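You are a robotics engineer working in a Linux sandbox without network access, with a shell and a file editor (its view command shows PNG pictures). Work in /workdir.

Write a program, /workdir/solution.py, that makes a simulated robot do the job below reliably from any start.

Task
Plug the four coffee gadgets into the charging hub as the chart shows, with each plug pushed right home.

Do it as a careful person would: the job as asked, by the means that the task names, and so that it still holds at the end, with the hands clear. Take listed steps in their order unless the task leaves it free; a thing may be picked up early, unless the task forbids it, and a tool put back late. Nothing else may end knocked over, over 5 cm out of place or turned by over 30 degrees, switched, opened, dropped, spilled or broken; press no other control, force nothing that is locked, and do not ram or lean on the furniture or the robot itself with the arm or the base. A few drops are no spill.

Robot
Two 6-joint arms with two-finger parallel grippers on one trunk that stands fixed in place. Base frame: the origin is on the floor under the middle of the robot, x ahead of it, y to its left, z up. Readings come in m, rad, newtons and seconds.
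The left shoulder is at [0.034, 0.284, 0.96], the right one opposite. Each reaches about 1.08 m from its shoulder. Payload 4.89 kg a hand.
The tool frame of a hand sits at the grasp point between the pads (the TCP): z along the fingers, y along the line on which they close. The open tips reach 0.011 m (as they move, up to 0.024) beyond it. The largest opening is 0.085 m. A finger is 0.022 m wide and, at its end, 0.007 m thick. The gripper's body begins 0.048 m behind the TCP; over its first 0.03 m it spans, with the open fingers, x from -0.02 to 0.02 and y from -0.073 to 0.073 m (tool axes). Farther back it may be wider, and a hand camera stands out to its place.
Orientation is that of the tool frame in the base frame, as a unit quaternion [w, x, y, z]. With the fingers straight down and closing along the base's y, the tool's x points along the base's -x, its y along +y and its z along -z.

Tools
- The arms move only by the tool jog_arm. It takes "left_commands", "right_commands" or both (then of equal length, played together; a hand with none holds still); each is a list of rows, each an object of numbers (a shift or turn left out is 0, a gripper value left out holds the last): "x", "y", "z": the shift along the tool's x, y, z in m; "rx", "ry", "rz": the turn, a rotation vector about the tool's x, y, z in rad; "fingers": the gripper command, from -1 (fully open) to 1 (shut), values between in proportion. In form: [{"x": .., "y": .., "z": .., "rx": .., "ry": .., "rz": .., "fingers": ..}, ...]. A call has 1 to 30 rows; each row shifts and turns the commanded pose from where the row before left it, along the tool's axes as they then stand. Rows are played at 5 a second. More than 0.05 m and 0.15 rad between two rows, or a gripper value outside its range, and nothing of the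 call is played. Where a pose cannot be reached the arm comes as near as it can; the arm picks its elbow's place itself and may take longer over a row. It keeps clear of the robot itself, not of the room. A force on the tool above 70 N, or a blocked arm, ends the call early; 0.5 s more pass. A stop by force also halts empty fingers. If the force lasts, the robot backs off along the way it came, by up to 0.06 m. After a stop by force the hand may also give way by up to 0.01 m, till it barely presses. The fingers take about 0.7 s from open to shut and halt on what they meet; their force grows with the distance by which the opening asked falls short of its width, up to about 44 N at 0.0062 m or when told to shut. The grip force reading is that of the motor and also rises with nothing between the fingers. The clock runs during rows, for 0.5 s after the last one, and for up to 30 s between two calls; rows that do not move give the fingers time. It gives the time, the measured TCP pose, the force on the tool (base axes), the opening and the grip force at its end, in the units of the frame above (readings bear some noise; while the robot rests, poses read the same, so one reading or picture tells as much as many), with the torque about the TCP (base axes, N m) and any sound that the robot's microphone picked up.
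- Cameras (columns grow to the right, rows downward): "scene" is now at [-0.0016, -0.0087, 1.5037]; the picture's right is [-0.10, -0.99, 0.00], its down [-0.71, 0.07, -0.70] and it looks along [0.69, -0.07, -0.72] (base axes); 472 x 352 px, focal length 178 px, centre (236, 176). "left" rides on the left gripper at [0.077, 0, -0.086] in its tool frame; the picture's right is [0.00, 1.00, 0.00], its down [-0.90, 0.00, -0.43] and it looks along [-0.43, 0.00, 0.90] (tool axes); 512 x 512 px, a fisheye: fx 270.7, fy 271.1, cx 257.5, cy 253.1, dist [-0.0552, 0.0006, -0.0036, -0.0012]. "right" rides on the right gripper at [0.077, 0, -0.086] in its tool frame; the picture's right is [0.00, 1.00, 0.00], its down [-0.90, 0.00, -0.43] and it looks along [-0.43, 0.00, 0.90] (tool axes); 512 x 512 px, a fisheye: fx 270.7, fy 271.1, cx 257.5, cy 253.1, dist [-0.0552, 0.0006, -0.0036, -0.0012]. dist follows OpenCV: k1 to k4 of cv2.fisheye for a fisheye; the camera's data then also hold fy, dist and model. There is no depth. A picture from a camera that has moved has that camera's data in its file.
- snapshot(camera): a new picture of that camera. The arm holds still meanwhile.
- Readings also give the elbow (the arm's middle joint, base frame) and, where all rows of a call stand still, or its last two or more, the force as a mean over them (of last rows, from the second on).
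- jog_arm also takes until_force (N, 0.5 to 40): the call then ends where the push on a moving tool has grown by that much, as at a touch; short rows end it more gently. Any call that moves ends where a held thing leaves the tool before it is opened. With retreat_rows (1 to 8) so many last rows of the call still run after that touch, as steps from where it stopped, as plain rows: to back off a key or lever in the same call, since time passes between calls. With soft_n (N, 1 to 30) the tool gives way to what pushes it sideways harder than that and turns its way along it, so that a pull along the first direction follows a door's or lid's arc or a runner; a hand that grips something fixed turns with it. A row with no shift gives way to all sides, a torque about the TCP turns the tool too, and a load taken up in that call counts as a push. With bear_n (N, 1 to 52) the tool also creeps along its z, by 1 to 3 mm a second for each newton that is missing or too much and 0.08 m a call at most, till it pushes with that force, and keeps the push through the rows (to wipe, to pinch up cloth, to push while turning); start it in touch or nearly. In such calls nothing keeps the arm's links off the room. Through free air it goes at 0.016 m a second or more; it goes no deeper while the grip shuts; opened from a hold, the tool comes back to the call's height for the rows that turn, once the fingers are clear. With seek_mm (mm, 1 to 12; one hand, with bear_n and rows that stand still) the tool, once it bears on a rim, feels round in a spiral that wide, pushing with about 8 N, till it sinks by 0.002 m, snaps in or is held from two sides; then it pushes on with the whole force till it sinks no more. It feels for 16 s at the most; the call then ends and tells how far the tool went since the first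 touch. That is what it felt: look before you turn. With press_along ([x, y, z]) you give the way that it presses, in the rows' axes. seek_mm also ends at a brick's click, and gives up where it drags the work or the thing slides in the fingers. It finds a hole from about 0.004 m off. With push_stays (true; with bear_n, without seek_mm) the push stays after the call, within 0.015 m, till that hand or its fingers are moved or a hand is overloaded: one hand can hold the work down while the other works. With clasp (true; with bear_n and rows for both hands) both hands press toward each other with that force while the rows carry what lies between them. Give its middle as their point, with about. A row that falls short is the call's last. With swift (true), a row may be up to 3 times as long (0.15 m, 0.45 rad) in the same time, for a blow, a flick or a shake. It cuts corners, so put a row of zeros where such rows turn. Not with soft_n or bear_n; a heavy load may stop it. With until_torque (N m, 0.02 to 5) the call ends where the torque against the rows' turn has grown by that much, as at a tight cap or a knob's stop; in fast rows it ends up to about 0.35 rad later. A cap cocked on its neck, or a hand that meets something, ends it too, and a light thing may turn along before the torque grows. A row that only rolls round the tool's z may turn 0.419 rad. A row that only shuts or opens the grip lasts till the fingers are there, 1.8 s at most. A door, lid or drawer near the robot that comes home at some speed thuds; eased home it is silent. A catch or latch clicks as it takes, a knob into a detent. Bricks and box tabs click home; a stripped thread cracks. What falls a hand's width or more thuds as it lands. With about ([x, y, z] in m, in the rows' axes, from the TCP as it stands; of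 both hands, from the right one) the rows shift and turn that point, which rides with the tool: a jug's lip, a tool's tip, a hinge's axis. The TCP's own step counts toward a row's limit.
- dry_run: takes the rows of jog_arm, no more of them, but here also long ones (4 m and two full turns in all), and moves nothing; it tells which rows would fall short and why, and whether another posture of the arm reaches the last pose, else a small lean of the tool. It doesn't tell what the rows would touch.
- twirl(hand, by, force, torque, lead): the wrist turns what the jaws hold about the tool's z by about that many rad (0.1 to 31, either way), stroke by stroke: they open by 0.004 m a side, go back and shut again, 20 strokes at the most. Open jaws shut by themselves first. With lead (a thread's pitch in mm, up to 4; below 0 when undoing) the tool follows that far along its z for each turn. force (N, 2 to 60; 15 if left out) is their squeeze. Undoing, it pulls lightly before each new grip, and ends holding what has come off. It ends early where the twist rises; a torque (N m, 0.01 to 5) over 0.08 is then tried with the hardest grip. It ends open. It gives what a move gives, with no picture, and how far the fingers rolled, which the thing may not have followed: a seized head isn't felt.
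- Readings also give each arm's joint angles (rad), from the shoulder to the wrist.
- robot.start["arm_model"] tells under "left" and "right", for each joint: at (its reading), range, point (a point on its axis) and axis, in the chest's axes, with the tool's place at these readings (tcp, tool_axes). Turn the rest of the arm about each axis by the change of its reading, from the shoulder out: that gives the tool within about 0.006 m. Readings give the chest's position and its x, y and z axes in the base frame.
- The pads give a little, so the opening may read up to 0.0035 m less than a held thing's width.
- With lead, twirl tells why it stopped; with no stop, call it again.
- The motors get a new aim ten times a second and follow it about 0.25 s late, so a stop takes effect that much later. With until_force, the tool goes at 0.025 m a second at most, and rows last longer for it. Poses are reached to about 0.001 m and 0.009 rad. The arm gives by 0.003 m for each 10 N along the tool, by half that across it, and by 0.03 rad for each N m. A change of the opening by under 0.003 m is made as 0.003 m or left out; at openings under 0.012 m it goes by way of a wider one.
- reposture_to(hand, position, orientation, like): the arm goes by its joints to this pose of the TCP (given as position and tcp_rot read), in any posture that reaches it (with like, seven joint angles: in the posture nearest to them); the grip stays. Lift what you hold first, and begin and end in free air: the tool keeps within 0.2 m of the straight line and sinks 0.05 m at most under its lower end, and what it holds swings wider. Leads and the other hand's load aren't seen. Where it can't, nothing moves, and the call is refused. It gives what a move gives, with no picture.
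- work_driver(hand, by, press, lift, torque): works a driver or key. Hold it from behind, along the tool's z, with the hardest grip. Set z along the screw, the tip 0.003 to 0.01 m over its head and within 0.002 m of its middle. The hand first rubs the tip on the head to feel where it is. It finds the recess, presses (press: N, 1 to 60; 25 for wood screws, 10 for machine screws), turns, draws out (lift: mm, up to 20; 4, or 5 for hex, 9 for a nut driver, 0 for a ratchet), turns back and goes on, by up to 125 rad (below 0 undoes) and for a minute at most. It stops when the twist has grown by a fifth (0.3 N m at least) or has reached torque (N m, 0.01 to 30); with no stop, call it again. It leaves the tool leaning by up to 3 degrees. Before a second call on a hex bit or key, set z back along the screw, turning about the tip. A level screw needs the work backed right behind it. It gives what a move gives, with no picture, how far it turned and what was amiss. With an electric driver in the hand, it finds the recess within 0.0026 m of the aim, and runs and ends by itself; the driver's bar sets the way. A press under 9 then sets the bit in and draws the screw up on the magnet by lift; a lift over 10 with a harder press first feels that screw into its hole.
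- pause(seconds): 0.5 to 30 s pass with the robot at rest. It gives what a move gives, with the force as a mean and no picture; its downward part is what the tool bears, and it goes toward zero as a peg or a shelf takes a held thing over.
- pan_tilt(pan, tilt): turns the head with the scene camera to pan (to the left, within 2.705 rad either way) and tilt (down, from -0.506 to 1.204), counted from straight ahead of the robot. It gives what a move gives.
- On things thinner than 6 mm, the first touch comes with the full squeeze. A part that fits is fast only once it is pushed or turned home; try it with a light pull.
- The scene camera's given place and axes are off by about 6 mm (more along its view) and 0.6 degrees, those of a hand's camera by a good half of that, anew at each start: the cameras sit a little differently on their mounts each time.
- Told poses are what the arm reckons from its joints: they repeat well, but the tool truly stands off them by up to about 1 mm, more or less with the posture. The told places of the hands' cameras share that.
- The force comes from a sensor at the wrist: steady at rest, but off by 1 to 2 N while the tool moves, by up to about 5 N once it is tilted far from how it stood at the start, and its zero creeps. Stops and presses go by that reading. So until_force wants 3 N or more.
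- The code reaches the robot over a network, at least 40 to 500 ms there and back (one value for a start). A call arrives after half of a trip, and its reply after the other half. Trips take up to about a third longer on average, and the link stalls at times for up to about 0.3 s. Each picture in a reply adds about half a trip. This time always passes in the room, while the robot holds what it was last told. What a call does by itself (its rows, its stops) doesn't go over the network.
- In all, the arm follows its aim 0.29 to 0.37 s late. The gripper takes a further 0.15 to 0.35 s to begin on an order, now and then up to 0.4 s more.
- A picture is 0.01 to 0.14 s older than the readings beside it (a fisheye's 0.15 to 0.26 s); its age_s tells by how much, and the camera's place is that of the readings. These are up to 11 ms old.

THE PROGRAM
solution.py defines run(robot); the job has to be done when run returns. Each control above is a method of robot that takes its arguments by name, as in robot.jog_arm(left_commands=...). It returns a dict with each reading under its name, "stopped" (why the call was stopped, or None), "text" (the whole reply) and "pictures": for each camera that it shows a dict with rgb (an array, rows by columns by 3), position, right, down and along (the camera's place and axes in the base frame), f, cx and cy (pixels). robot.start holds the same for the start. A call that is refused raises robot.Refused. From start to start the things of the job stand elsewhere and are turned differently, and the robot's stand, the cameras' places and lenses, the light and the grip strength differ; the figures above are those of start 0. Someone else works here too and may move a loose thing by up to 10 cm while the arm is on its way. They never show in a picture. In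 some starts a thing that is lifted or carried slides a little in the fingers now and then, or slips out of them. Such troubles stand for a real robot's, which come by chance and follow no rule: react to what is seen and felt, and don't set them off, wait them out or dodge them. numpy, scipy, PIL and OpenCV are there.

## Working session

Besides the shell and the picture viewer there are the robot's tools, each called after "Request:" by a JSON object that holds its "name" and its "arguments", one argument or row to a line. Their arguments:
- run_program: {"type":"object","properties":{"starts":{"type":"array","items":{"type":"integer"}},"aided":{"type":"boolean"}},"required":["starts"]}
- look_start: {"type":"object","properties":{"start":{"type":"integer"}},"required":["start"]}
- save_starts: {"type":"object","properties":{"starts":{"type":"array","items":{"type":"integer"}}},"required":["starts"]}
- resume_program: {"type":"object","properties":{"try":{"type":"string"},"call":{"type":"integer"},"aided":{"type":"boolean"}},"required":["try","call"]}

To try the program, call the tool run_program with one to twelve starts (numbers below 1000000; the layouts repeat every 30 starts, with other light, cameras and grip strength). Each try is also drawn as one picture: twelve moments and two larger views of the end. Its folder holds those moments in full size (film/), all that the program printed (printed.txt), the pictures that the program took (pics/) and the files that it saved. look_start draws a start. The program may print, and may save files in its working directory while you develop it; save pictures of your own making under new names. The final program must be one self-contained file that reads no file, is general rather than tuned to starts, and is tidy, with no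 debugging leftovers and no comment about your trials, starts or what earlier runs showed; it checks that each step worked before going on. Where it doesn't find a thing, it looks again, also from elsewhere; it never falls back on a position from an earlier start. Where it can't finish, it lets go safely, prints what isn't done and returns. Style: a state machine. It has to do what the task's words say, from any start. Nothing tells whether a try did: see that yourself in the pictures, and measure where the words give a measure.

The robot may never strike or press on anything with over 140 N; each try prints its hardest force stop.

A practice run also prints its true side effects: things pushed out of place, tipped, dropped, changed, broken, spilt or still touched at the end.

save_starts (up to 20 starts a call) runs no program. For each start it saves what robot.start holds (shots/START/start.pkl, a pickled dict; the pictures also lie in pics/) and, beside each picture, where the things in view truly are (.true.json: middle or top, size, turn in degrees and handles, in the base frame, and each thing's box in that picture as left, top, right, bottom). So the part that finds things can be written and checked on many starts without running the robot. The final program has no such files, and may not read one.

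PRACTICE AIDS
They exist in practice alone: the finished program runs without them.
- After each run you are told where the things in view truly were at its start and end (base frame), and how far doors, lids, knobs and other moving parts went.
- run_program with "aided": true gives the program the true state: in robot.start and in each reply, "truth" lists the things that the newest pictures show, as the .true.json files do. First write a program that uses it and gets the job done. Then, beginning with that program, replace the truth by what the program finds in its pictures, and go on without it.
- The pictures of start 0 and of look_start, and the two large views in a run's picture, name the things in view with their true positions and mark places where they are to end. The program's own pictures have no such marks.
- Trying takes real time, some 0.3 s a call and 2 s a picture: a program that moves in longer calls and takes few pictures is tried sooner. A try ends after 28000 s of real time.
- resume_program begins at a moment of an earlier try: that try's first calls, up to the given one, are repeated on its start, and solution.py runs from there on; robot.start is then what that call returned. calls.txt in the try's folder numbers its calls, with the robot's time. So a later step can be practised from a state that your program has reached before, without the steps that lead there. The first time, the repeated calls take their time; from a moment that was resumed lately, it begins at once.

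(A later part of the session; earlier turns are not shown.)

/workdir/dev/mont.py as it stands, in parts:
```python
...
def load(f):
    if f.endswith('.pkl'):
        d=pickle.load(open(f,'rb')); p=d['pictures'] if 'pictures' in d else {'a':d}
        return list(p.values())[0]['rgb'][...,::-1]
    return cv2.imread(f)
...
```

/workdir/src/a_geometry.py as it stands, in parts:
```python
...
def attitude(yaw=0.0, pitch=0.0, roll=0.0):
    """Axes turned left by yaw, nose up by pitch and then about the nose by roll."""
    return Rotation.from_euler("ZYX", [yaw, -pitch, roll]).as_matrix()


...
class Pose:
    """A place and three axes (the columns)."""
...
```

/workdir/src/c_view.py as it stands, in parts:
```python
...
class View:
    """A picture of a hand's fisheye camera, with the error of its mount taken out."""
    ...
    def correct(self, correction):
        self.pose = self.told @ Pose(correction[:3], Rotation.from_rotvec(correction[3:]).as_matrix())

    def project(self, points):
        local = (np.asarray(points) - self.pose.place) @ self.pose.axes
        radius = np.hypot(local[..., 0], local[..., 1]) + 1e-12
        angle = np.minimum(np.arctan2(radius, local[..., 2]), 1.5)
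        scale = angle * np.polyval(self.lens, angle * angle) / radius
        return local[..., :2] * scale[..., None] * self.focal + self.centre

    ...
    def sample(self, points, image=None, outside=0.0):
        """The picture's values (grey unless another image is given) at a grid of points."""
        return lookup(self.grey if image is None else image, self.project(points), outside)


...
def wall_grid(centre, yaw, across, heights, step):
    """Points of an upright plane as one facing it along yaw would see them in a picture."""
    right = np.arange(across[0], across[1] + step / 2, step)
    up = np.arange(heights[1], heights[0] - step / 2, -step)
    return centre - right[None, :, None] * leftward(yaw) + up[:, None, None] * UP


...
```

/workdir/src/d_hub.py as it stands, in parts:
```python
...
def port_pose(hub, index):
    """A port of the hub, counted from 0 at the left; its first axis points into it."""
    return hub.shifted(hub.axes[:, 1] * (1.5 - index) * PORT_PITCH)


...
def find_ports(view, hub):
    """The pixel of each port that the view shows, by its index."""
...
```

Request:
{"name": "run_program", "arguments": {
  "starts": [19,23,11,8],
  "aided": true
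}}

```text
start 19: the program ran to its end; ended at 175 s after 87 calls; force stops 0; side effects: none; picture: runs/012_start19/film.png
truly, at the start (base frame, m): white lead middle [0.63, 0.009, 0.742]; flat white plug middle [0.748, -0.022, 0.746], turned -123.0 degrees; round white plug middle [0.705, -0.088, 0.746], turned -121.0 degrees; blue lead middle [0.598, 0.309, 0.739]; flat blue plug middle [0.703, 0.37, 0.745], turned -79.0 degrees; round blue plug middle [0.718, 0.292, 0.746], turned -79.0 degrees; red lead middle [0.626, -0.263, 0.742]; flat red plug middle [0.748, -0.268, 0.745], turned -112.0 degrees; round red plug middle [0.719, -0.343, 0.746], turned -112.0 degrees; green lead middle [0.658, 0.029, 0.743]; flat green plug middle [0.744, 0.109, 0.745], turned -70.0 degrees; round green plug middle [0.784, 0.036, 0.746], turned -66.0 degrees; bean grinder middle [0.885, -0.349, 0.86], turned -89.0 degrees; mug warmer middle [0.922, -0.2, 0.787], turned -90.0 degrees; milk frother middle [0.886, 0.351, 0.884], turned -88.0 degrees
truly, at the end (base frame, m): white lead middle [0.63, 0.009, 0.742]; flat white plug middle [0.748, -0.022, 0.746], turned -123.0 degrees; round white plug middle [0.705, -0.088, 0.746], turned -121.0 degrees; blue lead middle [0.598, 0.309, 0.739]; flat blue plug middle [0.703, 0.37, 0.745], turned -79.0 degrees; round blue plug middle [0.718, 0.292, 0.746], turned -79.0 degrees; red lead middle [0.626, -0.263, 0.742]; flat red plug middle [0.748, -0.268, 0.745], turned -112.0 degrees; round red plug middle [0.719, -0.343, 0.746], turned -112.0 degrees; green lead middle [0.658, 0.029, 0.743]; flat green plug middle [0.744, 0.109, 0.745], turned -70.0 degrees; round green plug middle [0.784, 0.036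, 0.746], turned -66.0 degrees; bean grinder middle [0.901, -0.349, 0.86], turned -90.0 degrees; milk frother middle [0.9, 0.35, 0.884], turned -90.0 degrees
left [4, 4, 4, 4, 4, 4, 4] [ 1.57 -2.2   9.83  1.42 -5.34 -5.21] [865.09  -0.35 786.13] -0.0022 0.06
  socket [-31.97 349.86  -5.52] 1.6
  socket [-20.38 182.59  -2.2 ] 5.6
  push True [-19.18 349.42   1.39] [-2.2  0.7 -1.1] 
  push True [-15.85 182.89   0.93] [ 0.3 -0.5 -0.3] 
  socket [-18.71 350.64  -4.93] -0.1
  socket [ -9.21 181.88  -2.29] 10.5
right [4, 4, 4, 4, 4, 4, 4] [-2.55  0.29  2.67  0.2  -0.14 -2.5 ] [865.12  -1.18 785.05] 0.0001 0.05
  socket [  -0.69 -199.94   -1.57] -0.1
  socket [ -34.68 -349.62   -5.38] 1.2
  push True [ -19.61 -349.02    2.12] [-1.6 -0.5  0.4] 
  push True [   1.11 -200.02    2.26] [-1.7 -0.5 -0.3] 
  socket [   0.79 -199.92   -1.8 ] -0.1
  socket [ -19.37 -348.67   -4.46] 0.0
real 182.2252697944641 87 35

start 23: the program ran to its end; ended at 129 s after 87 calls; force stops 0; side effects: none; picture: runs/012_start23/film.png
truly, at the start (base frame, m): white lead middle [0.698, 0.135, 0.742]; flat white plug middle [0.819, 0.118, 0.745], turned -117.0 degrees; round white plug middle [0.783, 0.047, 0.746], turned -117.0 degrees; blue lead middle [0.642, 0.306, 0.743]; flat blue plug middle [0.74, 0.377, 0.745], turned -74.0 degrees; round blue plug middle [0.763, 0.301, 0.746], turned -73.0 degrees; red lead middle [0.589, -0.131, 0.738]; flat red plug middle [0.71, -0.14, 0.745], turned -113.0 degrees; round red plug middle [0.678, -0.213, 0.746], turned -113.0 degrees; green lead middle [0.687, 0.233, 0.743]; flat green plug middle [0.809, 0.241, 0.745], turned -105.0 degrees; round green plug middle [0.788, 0.164, 0.746], turned -105.0 degrees; bean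 grinder middle [0.891, -0.229, 0.86], turned -86.0 degrees; milk frother middle [0.912, 0.443, 0.885], turned -101.0 degrees; coffee scale middle [0.893, 0.298, 0.787], turned -89.0 degrees; mug warmer middle [0.906, -0.09, 0.787], turned -92.0 degrees
truly, at the end (base frame, m): white lead middle [0.698, 0.135, 0.742]; flat white plug middle [0.819, 0.118, 0.745], turned -117.0 degrees; round white plug middle [0.783, 0.047, 0.746], turned -117.0 degrees; blue lead middle [0.642, 0.306, 0.743]; flat blue plug middle [0.74, 0.377, 0.745], turned -74.0 degrees; round blue plug middle [0.763, 0.301, 0.746], turned -73.0 degrees; red lead middle [0.589, -0.131, 0.738]; flat red plug middle [0.71, -0.14, 0.745], turned -113.0 degrees; round red plug middle [0.678, -0.213, 0.746], turned -113.0 degrees; green lead middle [0.687, 0.233, 0.743]; flat green plug middle [0.809, 0.241, 0.745], turned -105.0 degrees; round green plug middle [0.788, 0.164, 0.746], turned -105.0 degrees; milk frother middle [0.923, 0.444, 0.885], turned -90.0 degrees; bean grinder middle [0.901, -0.231, 0.86], turned -90.0 degrees; coffee scale middle [0.903, 0.298, 0.787], turned -90.0 degrees
left [4, 4, 4, 4, 4, 4, 4] [-4.3   1.17 -2.8  -7.26  2.7  -1.54] [864.07  99.15 785.5 ] -0.0003 0.1
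  socket [ -8.51 353.44  -2.47] -10.0
  socket [-28.89 197.43  -5.4 ] 1.1
  push True [  2.16 352.42   1.9 ] [-5.4 -1.4  1. ] 
  push True [-18.34 197.62   1.1 ] [-1.7  0.6 -0.6] 
  socket [  1.07 343.98  -1.92] 0.4
  socket [-19.73 197.95  -4.3 ] 0.8
right [4, 4, 4, 4, 4, 4, 4] [-4.02  1.81 -3.51 -2.19 15.3  -3.69] [865.72  99.68 784.98] 0.0064 0.16
  socket [ -16.81 -187.6    -1.99] -1.3
  socket [ -29.88 -333.58   -4.9 ] 6.0
  push True [ -19.7  -333.65    2.52] [-2.4  0.5  1.1] 
  push True [   1.16 -187.65    3.11] [-2.1  0.4  0.3] 
  socket [   0.46 -188.83   -1.93] 0.9
  socket [ -20.61 -331.44   -4.26] 1.5
real 161.1884241104126 87 35

start 11: the program ran to its end; ended at 151 s after 87 calls; force stops 0; side effects: none; picture: runs/012_start11/film.png
truly, at the start (base frame, m): white lead middle [0.633, -0.115, 0.742]; flat white plug middle [0.733, -0.044, 0.745], turned -73.0 degrees; round white plug middle [0.756, -0.12, 0.746], turned -73.0 degrees; blue lead middle [0.58, 0.256, 0.734]; flat blue plug middle [0.688, 0.31, 0.746], turned -83.0 degrees; round blue plug middle [0.698, 0.232, 0.746], turned -83.0 degrees; red lead middle [0.631, -0.347, 0.742]; flat red plug middle [0.727, -0.272, 0.745], turned -71.0 degrees; round red plug middle [0.753, -0.347, 0.746], turned -71.0 degrees; green lead middle [0.691, 0.094, 0.742]; flat green plug middle [0.808, 0.129, 0.745], turned -93.0 degrees; round green plug middle [0.805, 0.049, 0.746], turned -93.0 degrees; bean grinder middle [0.901, -0.345, 0.861], turned -81.0 degrees; mug warmer middle [0.915, -0.185, 0.787], turned -82.0 degrees; coffee scale middle [0.896, 0.195, 0.787], turned -84.0 degrees
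truly, at the end (base frame, m): white lead middle [0.633, -0.115, 0.742]; flat white plug middle [0.733, -0.044, 0.745], turned -73.0 degrees; round white plug middle [0.756, -0.12, 0.746], turned -73.0 degrees; blue lead middle [0.58, 0.256, 0.734]; flat blue plug middle [0.688, 0.31, 0.746], turned -83.0 degrees; round blue plug middle [0.698, 0.232, 0.746], turned -83.0 degrees; red lead middle [0.631, -0.347, 0.742]; flat red plug middle [0.727, -0.272, 0.745], turned -71.0 degrees; round red plug middle [0.753, -0.347, 0.746], turned -71.0 degrees; green lead middle [0.691, 0.094, 0.742]; flat green plug middle [0.808, 0.129, 0.745], turned -93.0 degrees; round green plug middle [0.805, 0.049, 0.746], turned -93.0 degrees; bean grinder middle [0.906, -0.347, 0.861], turned -85.0 degrees; milk frother middle [0.923, 0.344, 0.885], turned -90.0 degrees
left [4, 4, 4, 4, 4, 4, 4] [ 5.23 -3.46 -0.53 -3.09 -0.27 -6.86] [864.     1.36 784.66] 0.0019 0.1
  socket [-10.7  342.34  -2.2 ] 2.1
  socket [-26.23 188.75  -4.93] 6.7
  push True [  1.98 342.38   2.33] [-1.5  0.1  1.1] 
  push True [-18.62 188.58   2.83] [-3.9  0.3  1.5] 
  socket [  0.11 343.94  -1.41] -0.0
  socket [-19.49 191.41  -4.54] 0.9
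right [4, 4, 4, 4, 4, 4, 4] [ 0.4   0.88  2.67 -5.19  2.66 -8.48] [865.96  -1.58 784.96] -0.0048 0.11
  socket [  -7.38 -192.72   -1.85] 7.3
  socket [ -21.06 -354.33   -1.79] 8.2
  push True [ -18.43 -353.75    2.45] [-2.4 -0.4  1.1] 
  push True [   0.73 -192.72    3.43] [-3.  -0.7 -0.3] 
  socket [  -0.05 -185.62   -1.56] -0.5
  socket [ -15.86 -352.11   -2.31] 4.5
real 168.21980619430542 87 35

start 8: the program ran to its end; ended at 127 s after 87 calls; force stops 0; side effects: none; picture: runs/012_start8/film.png
truly, at the start (base frame, m): white lead middle [0.678, -0.046, 0.743]; flat white plug middle [0.794, -0.008, 0.745], turned -91.0 degrees; round white plug middle [0.793, -0.088, 0.746], turned -91.0 degrees; blue lead middle [0.584, 0.26, 0.735]; flat blue plug middle [0.704, 0.316, 0.745], turned -82.0 degrees; round blue plug middle [0.698, 0.217, 0.746], turned -90.0 degrees; red lead middle [0.626, -0.256, 0.742]; flat red plug middle [0.744, -0.224, 0.745], turned -94.0 degrees; round red plug middle [0.738, -0.303, 0.746], turned -94.0 degrees; green lead middle [0.624, 0.082, 0.742]; flat green plug middle [0.737, 0.129, 0.745], turned -81.0 degrees; round green plug middle [0.741, 0.049, 0.747], turned -85.0 degrees; bean grinder middle [0.898, -0.353, 0.86], turned -90.0 degrees; mug warmer middle [0.905, -0.182, 0.787], turned -88.0 degrees
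truly, at the end (base frame, m): white lead middle [0.678, -0.046, 0.743]; flat white plug middle [0.794, -0.008, 0.745], turned -91.0 degrees; round white plug middle [0.793, -0.088, 0.746], turned -91.0 degrees; blue lead middle [0.584, 0.26, 0.735]; flat blue plug middle [0.704, 0.316, 0.745], turned -82.0 degrees; round blue plug middle [0.698, 0.217, 0.746], turned -90.0 degrees; red lead middle [0.626, -0.256, 0.742]; flat red plug middle [0.744, -0.224, 0.745], turned -94.0 degrees; round red plug middle [0.738, -0.303, 0.746], turned -94.0 degrees; green lead middle [0.624, 0.082, 0.742]; flat green plug middle [0.737, 0.129, 0.745], turned -81.0 degrees; round green plug middle [0.741, 0.049, 0.747], turned -85.0 degrees; bean grinder middle [0.901, -0.353, 0.86], turned -90.0 degrees; milk frother middle [0.923, 0.351, 0.885], turned -90.0 degrees
left [4, 4, 4, 4, 4, 4, 4] [ 0.81  0.63 -0.03 -1.65  0.67  0.73] [864.62  -1.28 786.25] 0.0011 0.08
  socket [ -7.25 344.83  -1.91] 6.8
  socket [-20.14 196.01  -1.45] 7.2
  push True [  1.63 344.95   1.39] [-4.   0.2  1. ] 
  push True [-11.41 195.92   1.37] [-0.2  0.3 -0.7] 
  socket [  1.39 351.45  -1.92] 0.6
  socket [ -6.02 199.17  -2.24] 7.5
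right [4, 4, 4, 4, 4, 4, 4] [  0.92  -1.07   5.08 -10.28  -1.69  10.7 ] [864.28   1.21 784.4 ] 0.0021 0.05
  socket [ -17.53 -184.39   -2.02] 2.6
  socket [ -22.62 -352.6    -4.53] 0.1
  push True [ -19.27 -352.04    2.53] [-3.2  1.6  0.3] 
  push True [ -16.56 -183.41    2.21] [-2.2 -1.6 -0.1] 
  socket [ -14.03 -185.78   -2.08] 6.9
  socket [ -20.14 -352.95   -4.16] 0.3
real 153.13747310638428 87 35
```

```bash
cd /workdir; for r in runs/01[2-5]_*; do echo $r; cat $r/printed.txt; done
```

```text
runs/012_start11
left [4, 4, 4, 4, 4, 4, 4] [ 5.23 -3.46 -0.53 -3.09 -0.27 -6.86] [864.     1.36 784.66] 0.0019 0.1
  socket [-10.7  342.34  -2.2 ] 2.1
  socket [-26.23 188.75  -4.93] 6.7
  push True [  1.98 342.38   2.33] [-1.5  0.1  1.1] 
  push True [-18.62 188.58   2.83] [-3.9  0.3  1.5] 
  socket [  0.11 343.94  -1.41] -0.0
  socket [-19.49 191.41  -4.54] 0.9
right [4, 4, 4, 4, 4, 4, 4] [ 0.4   0.88  2.67 -5.19  2.66 -8.48] [865.96  -1.58 784.96] -0.0048 0.11
  socket [  -7.38 -192.72   -1.85] 7.3
  socket [ -21.06 -354.33   -1.79] 8.2
  push True [ -18.43 -353.75    2.45] [-2.4 -0.4  1.1] 
  push True [   0.73 -192.72    3.43] [-3.  -0.7 -0.3] 
  socket [  -0.05 -185.62   -1.56] -0.5
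  socket [ -15.86 -352.11   -2.31] 4.5
real 168.21980619430542 87 35
runs/012_start19
left [4, 4, 4, 4, 4, 4, 4] [ 1.57 -2.2   9.83  1.42 -5.34 -5.21] [865.09  -0.35 786.13] -0.0022 0.06
  socket [-31.97 349.86  -5.52] 1.6
  socket [-20.38 182.59  -2.2 ] 5.6
  push True [-19.18 349.42   1.39] [-2.2  0.7 -1.1] 
  push True [-15.85 182.89   0.93] [ 0.3 -0.5 -0.3] 
  socket [-18.71 350.64  -4.93] -0.1
  socket [ -9.21 181.88  -2.29] 10.5
right [4, 4, 4, 4, 4, 4, 4] [-2.55  0.29  2.67  0.2  -0.14 -2.5 ] [865.12  -1.18 785.05] 0.0001 0.05
  socket [  -0.69 -199.94   -1.57] -0.1
  socket [ -34.68 -349.62   -5.38] 1.2
  push True [ -19.61 -349.02    2.12] [-1.6 -0.5  0.4] 
  push True [   1.11 -200.02    2.26] [-1.7 -0.5 -0.3] 
  socket [   0.79 -199.92   -1.8 ] -0.1
  socket [ -19.37 -348.67   -4.46] 0.0
real 182.2252697944641 87 35
runs/012_start23
left [4, 4, 4, 4, 4, 4, 4] [-4.3   1.17 -2.8  -7.26  2.7  -1.54] [864.07  99.15 785.5 ] -0.0003 0.1
  socket [ -8.51 353.44  -2.47] -10.0
  socket [-28.89 197.43  -5.4 ] 1.1
  push True [  2.16 352.42   1.9 ] [-5.4 -1.4  1. ] 
  push True [-18.34 197.62   1.1 ] [-1.7  0.6 -0.6] 
  socket [  1.07 343.98  -1.92] 0.4
  socket [-19.73 197.95  -4.3 ] 0.8
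right [4, 4, 4, 4, 4, 4, 4] [-4.02  1.81 -3.51 -2.19 15.3  -3.69] [865.72  99.68 784.98] 0.0064 0.16
  socket [ -16.81 -187.6    -1.99] -1.3
  socket [ -29.88 -333.58   -4.9 ] 6.0
  push True [ -19.7  -333.65    2.52] [-2.4  0.5  1.1] 
  push True [   1.16 -187.65    3.11] [-2.1  0.4  0.3] 
  socket [   0.46 -188.83   -1.93] 0.9
  socket [ -20.61 -331.44   -4.26] 1.5
real 161.1884241104126 87 35
runs/012_start8
left [4, 4, 4, 4, 4, 4, 4] [ 0.81  0.63 -0.03 -1.65  0.67  0.73] [864.62  -1.28 786.25] 0.0011 0.08
  socket [ -7.25 344.83  -1.91] 6.8
  socket [-20.14 196.01  -1.45] 7.2
  push True [  1.63 344.95   1.39] [-4.   0.2  1. ] 
  push True [-11.41 195.92   1.37] [-0.2  0.3 -0.7] 
  socket [  1.39 351.45  -1.92] 0.6
  socket [ -6.02 199.17  -2.24] 7.5
right [4, 4, 4, 4, 4, 4, 4] [  0.92  -1.07   5.08 -10.28  -1.69  10.7 ] [864.28   1.21 784.4 ] 0.0021 0.05
  socket [ -17.53 -184.39   -2.02] 2.6
  socket [ -22.62 -352.6    -4.53] 0.1
  push True [ -19.27 -352.04    2.53] [-3.2  1.6  0.3] 
  push True [ -16.56 -183.41    2.21] [-2.2 -1.6 -0.1] 
  socket [ -14.03 -185.78   -2.08] 6.9
  socket [ -20.14 -352.95   -4.16] 0.3
real 153.13747310638428 87 35
```

```bash
cd /workdir && cat > dev/ld.py <<'EOF'
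import sys,pickle,time,glob
for _f in sorted(glob.glob('/workdir/src/[a-y]_*.py')): exec(compile(open(_f).read(),_f,'exec'))
np.set_printoptions(suppress=True,precision=2,linewidth=170)
def lv(f,c=np.zeros(6)): return View(list(pickle.load(open(f,'rb'))['pictures'].values())[0],c)
def shots(run):
    st,log=pickle.load(open(f'/workdir/runs/{run}/log.pkl','rb'))
    return [(i+1,kw['camera'],r) for i,(n,kw,r) in enumerate(log) if n=='snapshot']
def truth(r):
    T=r.get('truth') or []
    return {t['name']:t for t in (T['things'] if isinstance(T,dict) else T)}
def save(im,f='/workdir/tmp/m.png'): cv2.imwrite(f,np.clip(im,0,255).astype(np.uint8)[...,::-1] if im.ndim==3 else np.clip(im,0,255).astype(np.uint8))
EOF
cat > tmp/t9.py <<'EOF'
exec(open('dev/ld.py').read())
rows=[]
for s in (19,23,11,8):
    run=f'012_start{s}'; S=shots(run); cal=pickle.load(open(f'runs/{run}/cal.pkl','rb'))
    for h,k0 in (('left',1),('right',19)):
        hub=Pose(cal[h][1],attitude(cal[h][2]))
        sg=[(v,find_ports(v,hub)) for v in [View(S[k][2]['pictures'][h],cal[h][0]) for k in range(k0,k0+7)]]
        f0=sg[0][0].focal.copy(); c0=sg[0][0].centre.copy()
        for free in (0,1):
            def err(x):
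                H=Pose(hub.place+x[6:9],attitude(x[9])); o=[]
                for v,px in sg:
                    v.correct(x[:6]); v.focal=f0*(1+x[10]*free); o+=[v.project(port_pose(H,i).place)-p for i,p in px.items()]
                return np.concatenate(o)
            r=least_squares(err,np.zeros(11),x_scale=0.003); print(s,h,r.x*1e3,round(np.sqrt(np.mean(r.fun**2)),3))
    v=View(S[16][2]['pictures']['left'],cal['left'][0])
    if s==19: print(truth(S[16][2]).get('charging chart'))
    a=v.sample(wall_grid(np.array([1.15,cal['left'][1][1],0.74]),0,(-0.33,0.33),(0,0.33),0.001),v.rgb)
    rows.append(a)
save(np.vstack([np.hstack(rows[:2]),np.hstack(rows[2:])]))
EOF
python3 tmp/t9.py
```

```text
19 left [ 1.65 -2.24  9.86  1.38 -5.65 -5.2  -0.    0.02 -0.03 -2.24  0.  ] 0.105
19 left [ 1.65 -2.26 10.41  1.21 -5.65 -5.21  0.    0.02 -0.02 -2.23 -2.56] 0.104
19 right [-2.59  0.29  2.68  0.22  0.03 -2.67 -0.01 -0.01  0.    0.39  0.  ] 0.091
19 right [-2.59  0.28  2.91  0.16  0.02 -2.68 -0.01 -0.01  0.01  0.4  -1.09] 0.091
{'name': 'charging chart', 'centre': [1.151, -0.099, 0.873], 'size': [0.42, 0.193, 0.265], 'yaw': -89.0, 'tilt': 0, 'foot_top_z': [0.74, 1.005]}
23 left [-4.42  1.22 -2.85 -7.15  3.09 -1.68 -0.01 -0.03  0.05 -0.11  0.  ] 0.168
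23 left [ -4.42   1.22  -0.53  -7.69   3.09  -1.71   0.01  -0.04   0.13  -0.03 -10.79] 0.157
23 right [-4.44  1.66 -3.56 -3.26 16.39 -4.01 -0.01 -0.21 -0.    7.67  0.  ] 0.384
23 right [-4.47  1.68 -5.69 -2.77 16.37 -3.96 -0.04 -0.21 -0.07  7.55  9.86] 0.381
11 left [ 5.24 -3.46 -0.52 -3.13 -0.34 -7.07  0.01 -0.01  0.    2.11  0.  ] 0.156
11 left [ 5.24 -3.46 -2.21 -2.75 -0.33 -7.05 -0.01 -0.01 -0.06  2.07  7.87] 0.15
11 right [ 0.36  0.86  2.67 -5.26  2.85 -8.84 -0.02 -0.02  0.   -4.13  0.  ] 0.153
11 right [ 0.35  0.86  2.18 -5.14  2.87 -8.84 -0.02 -0.02 -0.02 -4.15  2.33] 0.153
8 left [ 0.86  0.61 -0.03 -1.73  0.61  0.74  0.    0.04 -0.    1.06  0.  ] 0.149
8 left [ 0.86  0.61  0.13 -1.77  0.61  0.74  0.    0.04  0.    1.06 -0.77] 0.149
8 right [  0.97  -1.14   5.08 -10.6   -1.94  11.09   0.01   0.01  -0.01   1.59   0.  ] 0.077
8 right [  0.97  -1.14   5.33 -10.65  -1.93  11.09   0.01   0.01  -0.01   1.59  -1.15] 0.077
```

View /workdir/tmp/m.png

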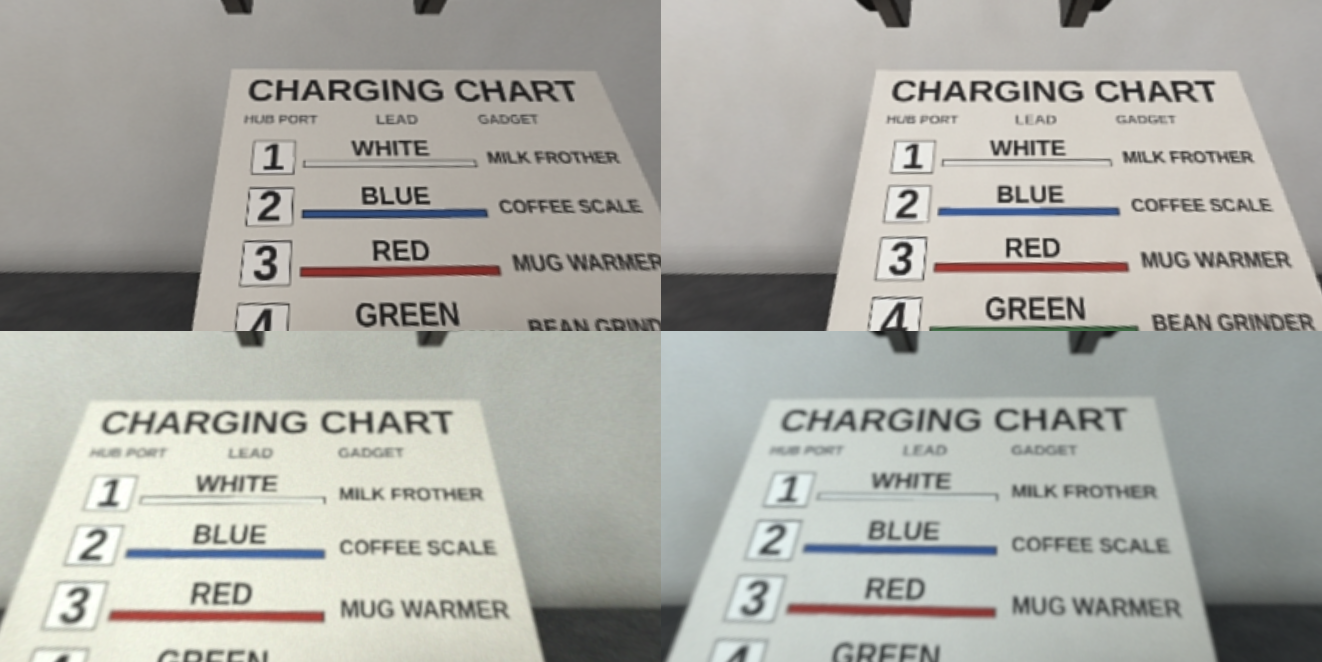

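```bash
cd /workdir && ls -la . src dev runs tmp | head -150 && cat src/a_geometry.py src/b_arm.py
```

```text
.:
total 60
drwxr-xr-x  9 agent agent  4096 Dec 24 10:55 .
drwxr-xr-x 22 root  root   4096 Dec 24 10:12 ..
drwxr-xr-x  2 agent agent  4096 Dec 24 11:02 dev
drwxr-xr-x  2 agent agent  4096 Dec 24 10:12 pics
drwxr-xr-x 15 agent agent  4096 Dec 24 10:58 runs
drwxr-xr-x 32 agent agent  4096 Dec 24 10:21 shots
-rw-r--r--  1 agent agent 22990 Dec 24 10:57 solution.py
drwxr-xr-x  2 agent agent  4096 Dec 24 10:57 src
drwxr-xr-x  3 agent agent  4096 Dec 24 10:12 start0
drwxr-xr-x  2 agent agent  4096 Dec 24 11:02 tmp

dev:
total 36
drwxr-xr-x 2 agent agent 4096 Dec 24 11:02 .
drwxr-xr-x 9 agent agent 4096 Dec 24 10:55 ..
-rw-r--r-- 1 agent agent 2107 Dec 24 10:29 base.py
-rw-r--r-- 1 agent agent 1417 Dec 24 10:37 base2.py
-rw-r--r-- 1 agent agent 2729 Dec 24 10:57 collect.py
-rw-r--r-- 1 agent agent  752 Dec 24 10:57 hook.py
-rw-r--r-- 1 agent agent  717 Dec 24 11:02 ld.py
-rw-r--r-- 1 agent agent  774 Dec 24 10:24 mont.py
-rw-r--r-- 1 agent agent 1910 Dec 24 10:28 vis.py

runs:
total 60
drwxr-xr-x 15 agent agent 4096 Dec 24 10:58 .
drwxr-xr-x  9 agent agent 4096 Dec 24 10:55 ..
drwxr-xr-x  3 agent agent 4096 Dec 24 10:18 002_start1
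drwxr-xr-x  4 agent agent 4096 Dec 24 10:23 004_start0
drwxr-xr-x  4 agent agent 4096 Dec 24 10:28 005_start0
drwxr-xr-x  4 agent agent 4096 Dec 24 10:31 006_start0
drwxr-xr-x  4 agent agent 4096 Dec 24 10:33 007_start0
drwxr-xr-x  4 agent agent 4096 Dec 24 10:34 008_start0
drwxr-xr-x  4 agent agent 4096 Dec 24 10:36 009_start0
drwxr-xr-x  4 agent agent 4096 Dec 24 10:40 010_start0
drwxr-xr-x  4 agent agent 4096 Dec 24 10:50 011_start0
drwxr-xr-x  4 agent agent 4096 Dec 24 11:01 012_start11
drwxr-xr-x  4 agent agent 4096 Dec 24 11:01 012_start19
drwxr-xr-x  4 agent agent 4096 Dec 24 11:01 012_start23
drwxr-xr-x  4 agent agent 4096 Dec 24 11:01 012_start8

src:
total 40
drwxr-xr-x 2 agent agent 4096 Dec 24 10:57 .
drwxr-xr-x 9 agent agent 4096 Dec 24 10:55 ..
-rw-r--r-- 1 agent agent 4358 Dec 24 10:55 a_geometry.py
-rw-r--r-- 1 agent agent 4626 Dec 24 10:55 b_arm.py
-rw-r--r-- 1 agent agent 4255 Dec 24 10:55 c_view.py
-rw-r--r-- 1 agent agent 2925 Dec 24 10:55 d_hub.py
-rw-r--r-- 1 agent agent 3345 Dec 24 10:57 e_gadgets.py

tmp:
total 11296
drwxr-xr-x 2 agent agent    4096 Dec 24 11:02 .
drwxr-xr-x 9 agent agent    4096 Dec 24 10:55 ..
-rw-r--r-- 1 agent agent     176 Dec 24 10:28 corr0_left.npy
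-rw-r--r-- 1 agent agent     176 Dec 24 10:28 corr0_right.npy
-rw-r--r-- 1 agent agent  925424 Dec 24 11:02 m.png
-rw-r--r-- 1 agent agent 3601536 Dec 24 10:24 m2.png
-rw-r--r-- 1 agent agent 2275629 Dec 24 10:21 scenes0.png
-rw-r--r-- 1 agent agent 2298513 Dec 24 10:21 scenes1.png
-rw-r--r-- 1 agent agent 2401140 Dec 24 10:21 scenes2.png
-rw-r--r-- 1 agent agent     326 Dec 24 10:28 t1.py
-rw-r--r-- 1 agent agent    1662 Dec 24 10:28 t2.py
-rw-r--r-- 1 agent agent     772 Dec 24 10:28 t3.py
-rw-r--r-- 1 agent agent     582 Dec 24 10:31 t4.py
-rw-r--r-- 1 agent agent     254 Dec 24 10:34 t5.py
-rw-r--r-- 1 agent agent    1203 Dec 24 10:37 t6.py
-rw-r--r-- 1 agent agent    1064 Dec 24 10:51 t7.py
-rw-r--r-- 1 agent agent     973 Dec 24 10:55 t8.py
-rw-r--r-- 1 agent agent    1135 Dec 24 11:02 t9.py
"""Plug the four coffee gadgets into the charging hub as the chart shows.

The hands find the hub and calibrate their cameras on it, read the chart, and
slide each gadget against the tray's back rail. Then they take one plug after
another from the table and push it home. See Job for the state machine.
"""
import itertools
import math
from dataclasses import dataclass

import cv2
import numpy as np
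from scipy.optimize import least_squares, linear_sum_assignment
from scipy.spatial.transform import Rotation

HANDS = ("left", "right")
SIDE = {"left": 1.0, "right": -1.0}
COLOURS = ("white", "blue", "red", "green")
UP = np.array([0.0, 0.0, 1.0])

# The robot (m, rad).
ARM_BASE = np.array([0.06, 0.42, 0.96])     # of the left arm; the right one is opposite
ARM_OFFSET = 0.134                          # of the wrist, sideways from the arm's plane
ARM_LENGTH = 0.817                          # upper arm and forearm
WRIST_LINK = 0.1
WRIST_TO_TCP = 0.242
ROLL_LIMIT = 2.95
FULL_OPENING = 0.085
FINGER_REACH = 0.024                        # of nearly shut tips beyond the TCP
FINGER_HALF_WIDTH = 0.011
FINGER_THICKNESS = 0.007
CAMERA_MOUNT = np.array([0.077, 0.0, -0.086])
FINGERS_DOWN = np.diag([-1.0, 1.0, -1.0])
LEAN = 0.35                                 # of the fingers from upright while they hold a plug

# The things (m).
PORT_PITCH = 0.044
PORT_HEIGHT = 0.045                         # over the table
SOCKET_HEIGHT = 0.043
TRAY_HEIGHT = 0.03
TRAY_LIP = 0.015                            # how far the tray stands out before the hub
HUB_HALF_WIDTH = 0.095
BODY_HALF = 0.014                           # half the length of a plug's body
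NOSE = 0.009                                # the metal part that goes into a socket
BOOT = 0.009
CABLE_RADIUS = 0.0023
PLUG_WIDTH = {"flat": 0.017, "round": 0.012}
PLUG_HEIGHT = {"flat": 0.011, "round": 0.012}


# ---------------------------------------------------------------- geometry

def unit(vector):
    return vector / np.linalg.norm(vector)


def wrap(angle):
    return (angle + math.pi) % (2 * math.pi) - math.pi


def ahead(yaw):
    return np.array([math.cos(yaw), math.sin(yaw), 0.0])


def leftward(yaw):
    return ahead(yaw + math.pi / 2)


def attitude(yaw=0.0, pitch=0.0, roll=0.0):
    """Axes turned left by yaw, nose up by pitch and then about the nose by roll."""
    return Rotation.from_euler("ZYX", [yaw, -pitch, roll]).as_matrix()


def angles_of(axes):
    yaw, dip, roll = Rotation.from_matrix(axes).as_euler("ZYX")
    return np.array([yaw, -dip, roll])


@dataclass
class Pose:
    """A place and three axes (the columns)."""
    place: np.ndarray
    axes: np.ndarray

    def __matmul__(self, other):
        return Pose(self.apply(other.place), self.axes @ other.axes)

    def apply(self, points):
        return np.asarray(points) @ self.axes.T + self.place

    def inverse(self):
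        return Pose(-self.axes.T @ self.place, self.axes.T)

    def shifted(self, shift):
        return Pose(self.place + shift, self.axes)

    @property
    def heading(self):
        return math.atan2(self.axes[1, 0], self.axes[0, 0])


def tool_pose(place, yaw=0.0, lean=0.0, roll=0.0):
    """The tool with its camera behind the fingers, which point down and lean ahead."""
    return Pose(np.array(place, float), attitude(yaw, lean, roll) @ FINGERS_DOWN)


def aimed_at(target, spot, yaw=0.0, lean=0.0, roll=0.0):
    """The tool pose that has the target at the given spot of the tool's frame."""
    pose = tool_pose(target, yaw, lean, roll)
    return pose.shifted(-pose.axes @ np.array(spot, float))


def arm_azimuth(hand, pose):
    """The direction of the arm's plane, and the wrist's place from the arm's base."""
    wrist = pose.place - WRIST_TO_TCP * pose.axes[:, 2] - ARM_BASE * [1, SIDE[hand], 1]
    aside = math.asin(min(1.0, ARM_OFFSET / math.hypot(wrist[0], wrist[1])))
    return math.atan2(wrist[1], wrist[0]) + SIDE[hand] * aside, wrist


def spare_reach(hand, pose):
    """How much farther the arm could stretch at this pose; below zero it is out of reach."""
    azimuth, wrist = arm_azimuth(hand, pose)
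    link = unit(np.cross(pose.axes[:, 2], leftward(azimuth)))
    if math.acos(np.clip(-pose.axes[:, 0] @ link, -1, 1)) > ROLL_LIMIT:
        return -1.0
    joint = wrist - WRIST_LINK * link
    return ARM_LENGTH - math.hypot(joint @ ahead(azimuth), joint[2])


# ---------------------------------------------------------------- the arms

class Trouble(Exception):
    """A step did not work out; the state machine decides how to go on."""


class Arms:
    """Moves the hands by poses in the base frame and keeps the newest readings."""

    def __init__(self, robot):
        self.robot = robot
        self.reading = robot.start
        self.aim = {hand: self.pose(hand) for hand in HANDS}
        self.correction = {hand: np.zeros(6) for hand in HANDS}
        self.heard = ""

    def pose(self, hand):
        w, x, y, z = self.reading[hand + "_tcp_rot"]
        return Pose(np.array(self.reading[hand + "_position"], float),
                    Rotation.from_quat([x, y, z, w]).as_matrix())

    def force(self, hand):
        return np.array(self.reading[hand + "_ft_force"], float)

    def opening(self, hand):
        return self.reading[hand + "_width"]

    def look(self, hand):
        return View(self.robot.snapshot(camera=hand)["pictures"][hand], self.correction[hand])

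    def jog(self, hand, rows, **options):
        """Plays the rows; tells why the call was stopped, or None."""
        self.reading = self.robot.jog_arm(**{hand + "_commands": rows}, **options)
        self.heard += str(self.reading.get("heard") or "")
        return self.reading["stopped"]

    def rest(self, hand):
        self.jog(hand, [{"x": 0.0}] * 2)

    def grip(self, hand, opening):
        self.jog(hand, [{"fingers": self.finger_command(opening)}])

    @staticmethod
    def finger_command(opening):
        return float(np.clip(1 - 2 * opening / FULL_OPENING, -1, 1))

    def rows_to(self, hand, goals, step, turn):
        """Rows through the goals, turning the way that the wrist's last joint allows."""
        def coordinates(pose):
            angles = angles_of(pose.axes @ FINGERS_DOWN)
            azimuth = arm_azimuth(hand, pose)[0]
            angles[0] = azimuth + wrap(angles[0] - azimuth)
            return np.r_[pose.place, angles]

        rows, last = [], self.aim[hand]
        for goal in goals:
            start, end = coordinates(last), coordinates(goal)
            count = math.ceil(max(np.linalg.norm(end[:3] - start[:3]) / step,
                                  np.linalg.norm(end[3:] - start[3:]) / turn, 1))
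            for between in np.linspace(start, end, count + 1)[1:]:
                pose = tool_pose(between[:3], *between[3:])
                change = last.inverse() @ pose
                values = np.r_[change.place, Rotation.from_matrix(change.axes).as_rotvec()]
                rows.append(dict(zip(("x", "y", "z", "rx", "ry", "rz"), values.tolist())))
                last = pose
        return rows

    def move(self, hand, *goals, step=0.04, turn=0.11, opening=None):
        """A free move that ends at rest. Raises Trouble if the hand does not get there."""
        rows = self.rows_to(hand, goals, step, turn) + [{"x": 0.0}] * 2
        if opening is not None:
            rows[0]["fingers"] = self.finger_command(opening)
        for first in range(0, len(rows), 30):
            stopped = self.jog(hand, rows[first:first + 30])
            if stopped:
                self.aim[hand] = self.pose(hand)
                raise Trouble(f"the {hand} hand's move was {stopped}")
        goal, pose = goals[-1], self.pose(hand)
        turned = Rotation.from_matrix(goal.axes.T @ pose.axes).as_rotvec()
        self.aim[hand] = Pose((goal.place + pose.place) / 2,
                              goal.axes @ Rotation.from_rotvec(turned / 2).as_matrix())
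        if np.linalg.norm(goal.place - pose.place) > 0.008 or np.linalg.norm(turned) > 0.06:
            self.aim[hand] = goal
            raise Trouble(f"the {hand} hand fell short of its goal")

    def feel(self, hand, shift, force, step=0.001):
        """Shifts the hand slowly till the push has grown by force; tells whether it did."""
        start = self.aim[hand]
        length = np.linalg.norm(shift)
        step = max(step, length / 29.5)
        stopped = self.jog(hand, self.rows_to(hand, [start.shifted(shift)], step, 0.1),
                           until_force=force)
        if stopped:
            length = (self.pose(hand).place - start.place) @ unit(shift)
        self.aim[hand] = start.shifted(length * unit(shift))
        return bool(stopped)

    def seek(self, hand, direction, force, width_mm):
        """Bears along the direction and feels round for a hole."""
        self.jog(hand, [{"x": 0.0}] * 10, bear_n=force, seek_mm=width_mm,
                 press_along=(self.aim[hand].axes.T @ direction).tolist())
        self.aim[hand] = self.pose(hand)
```

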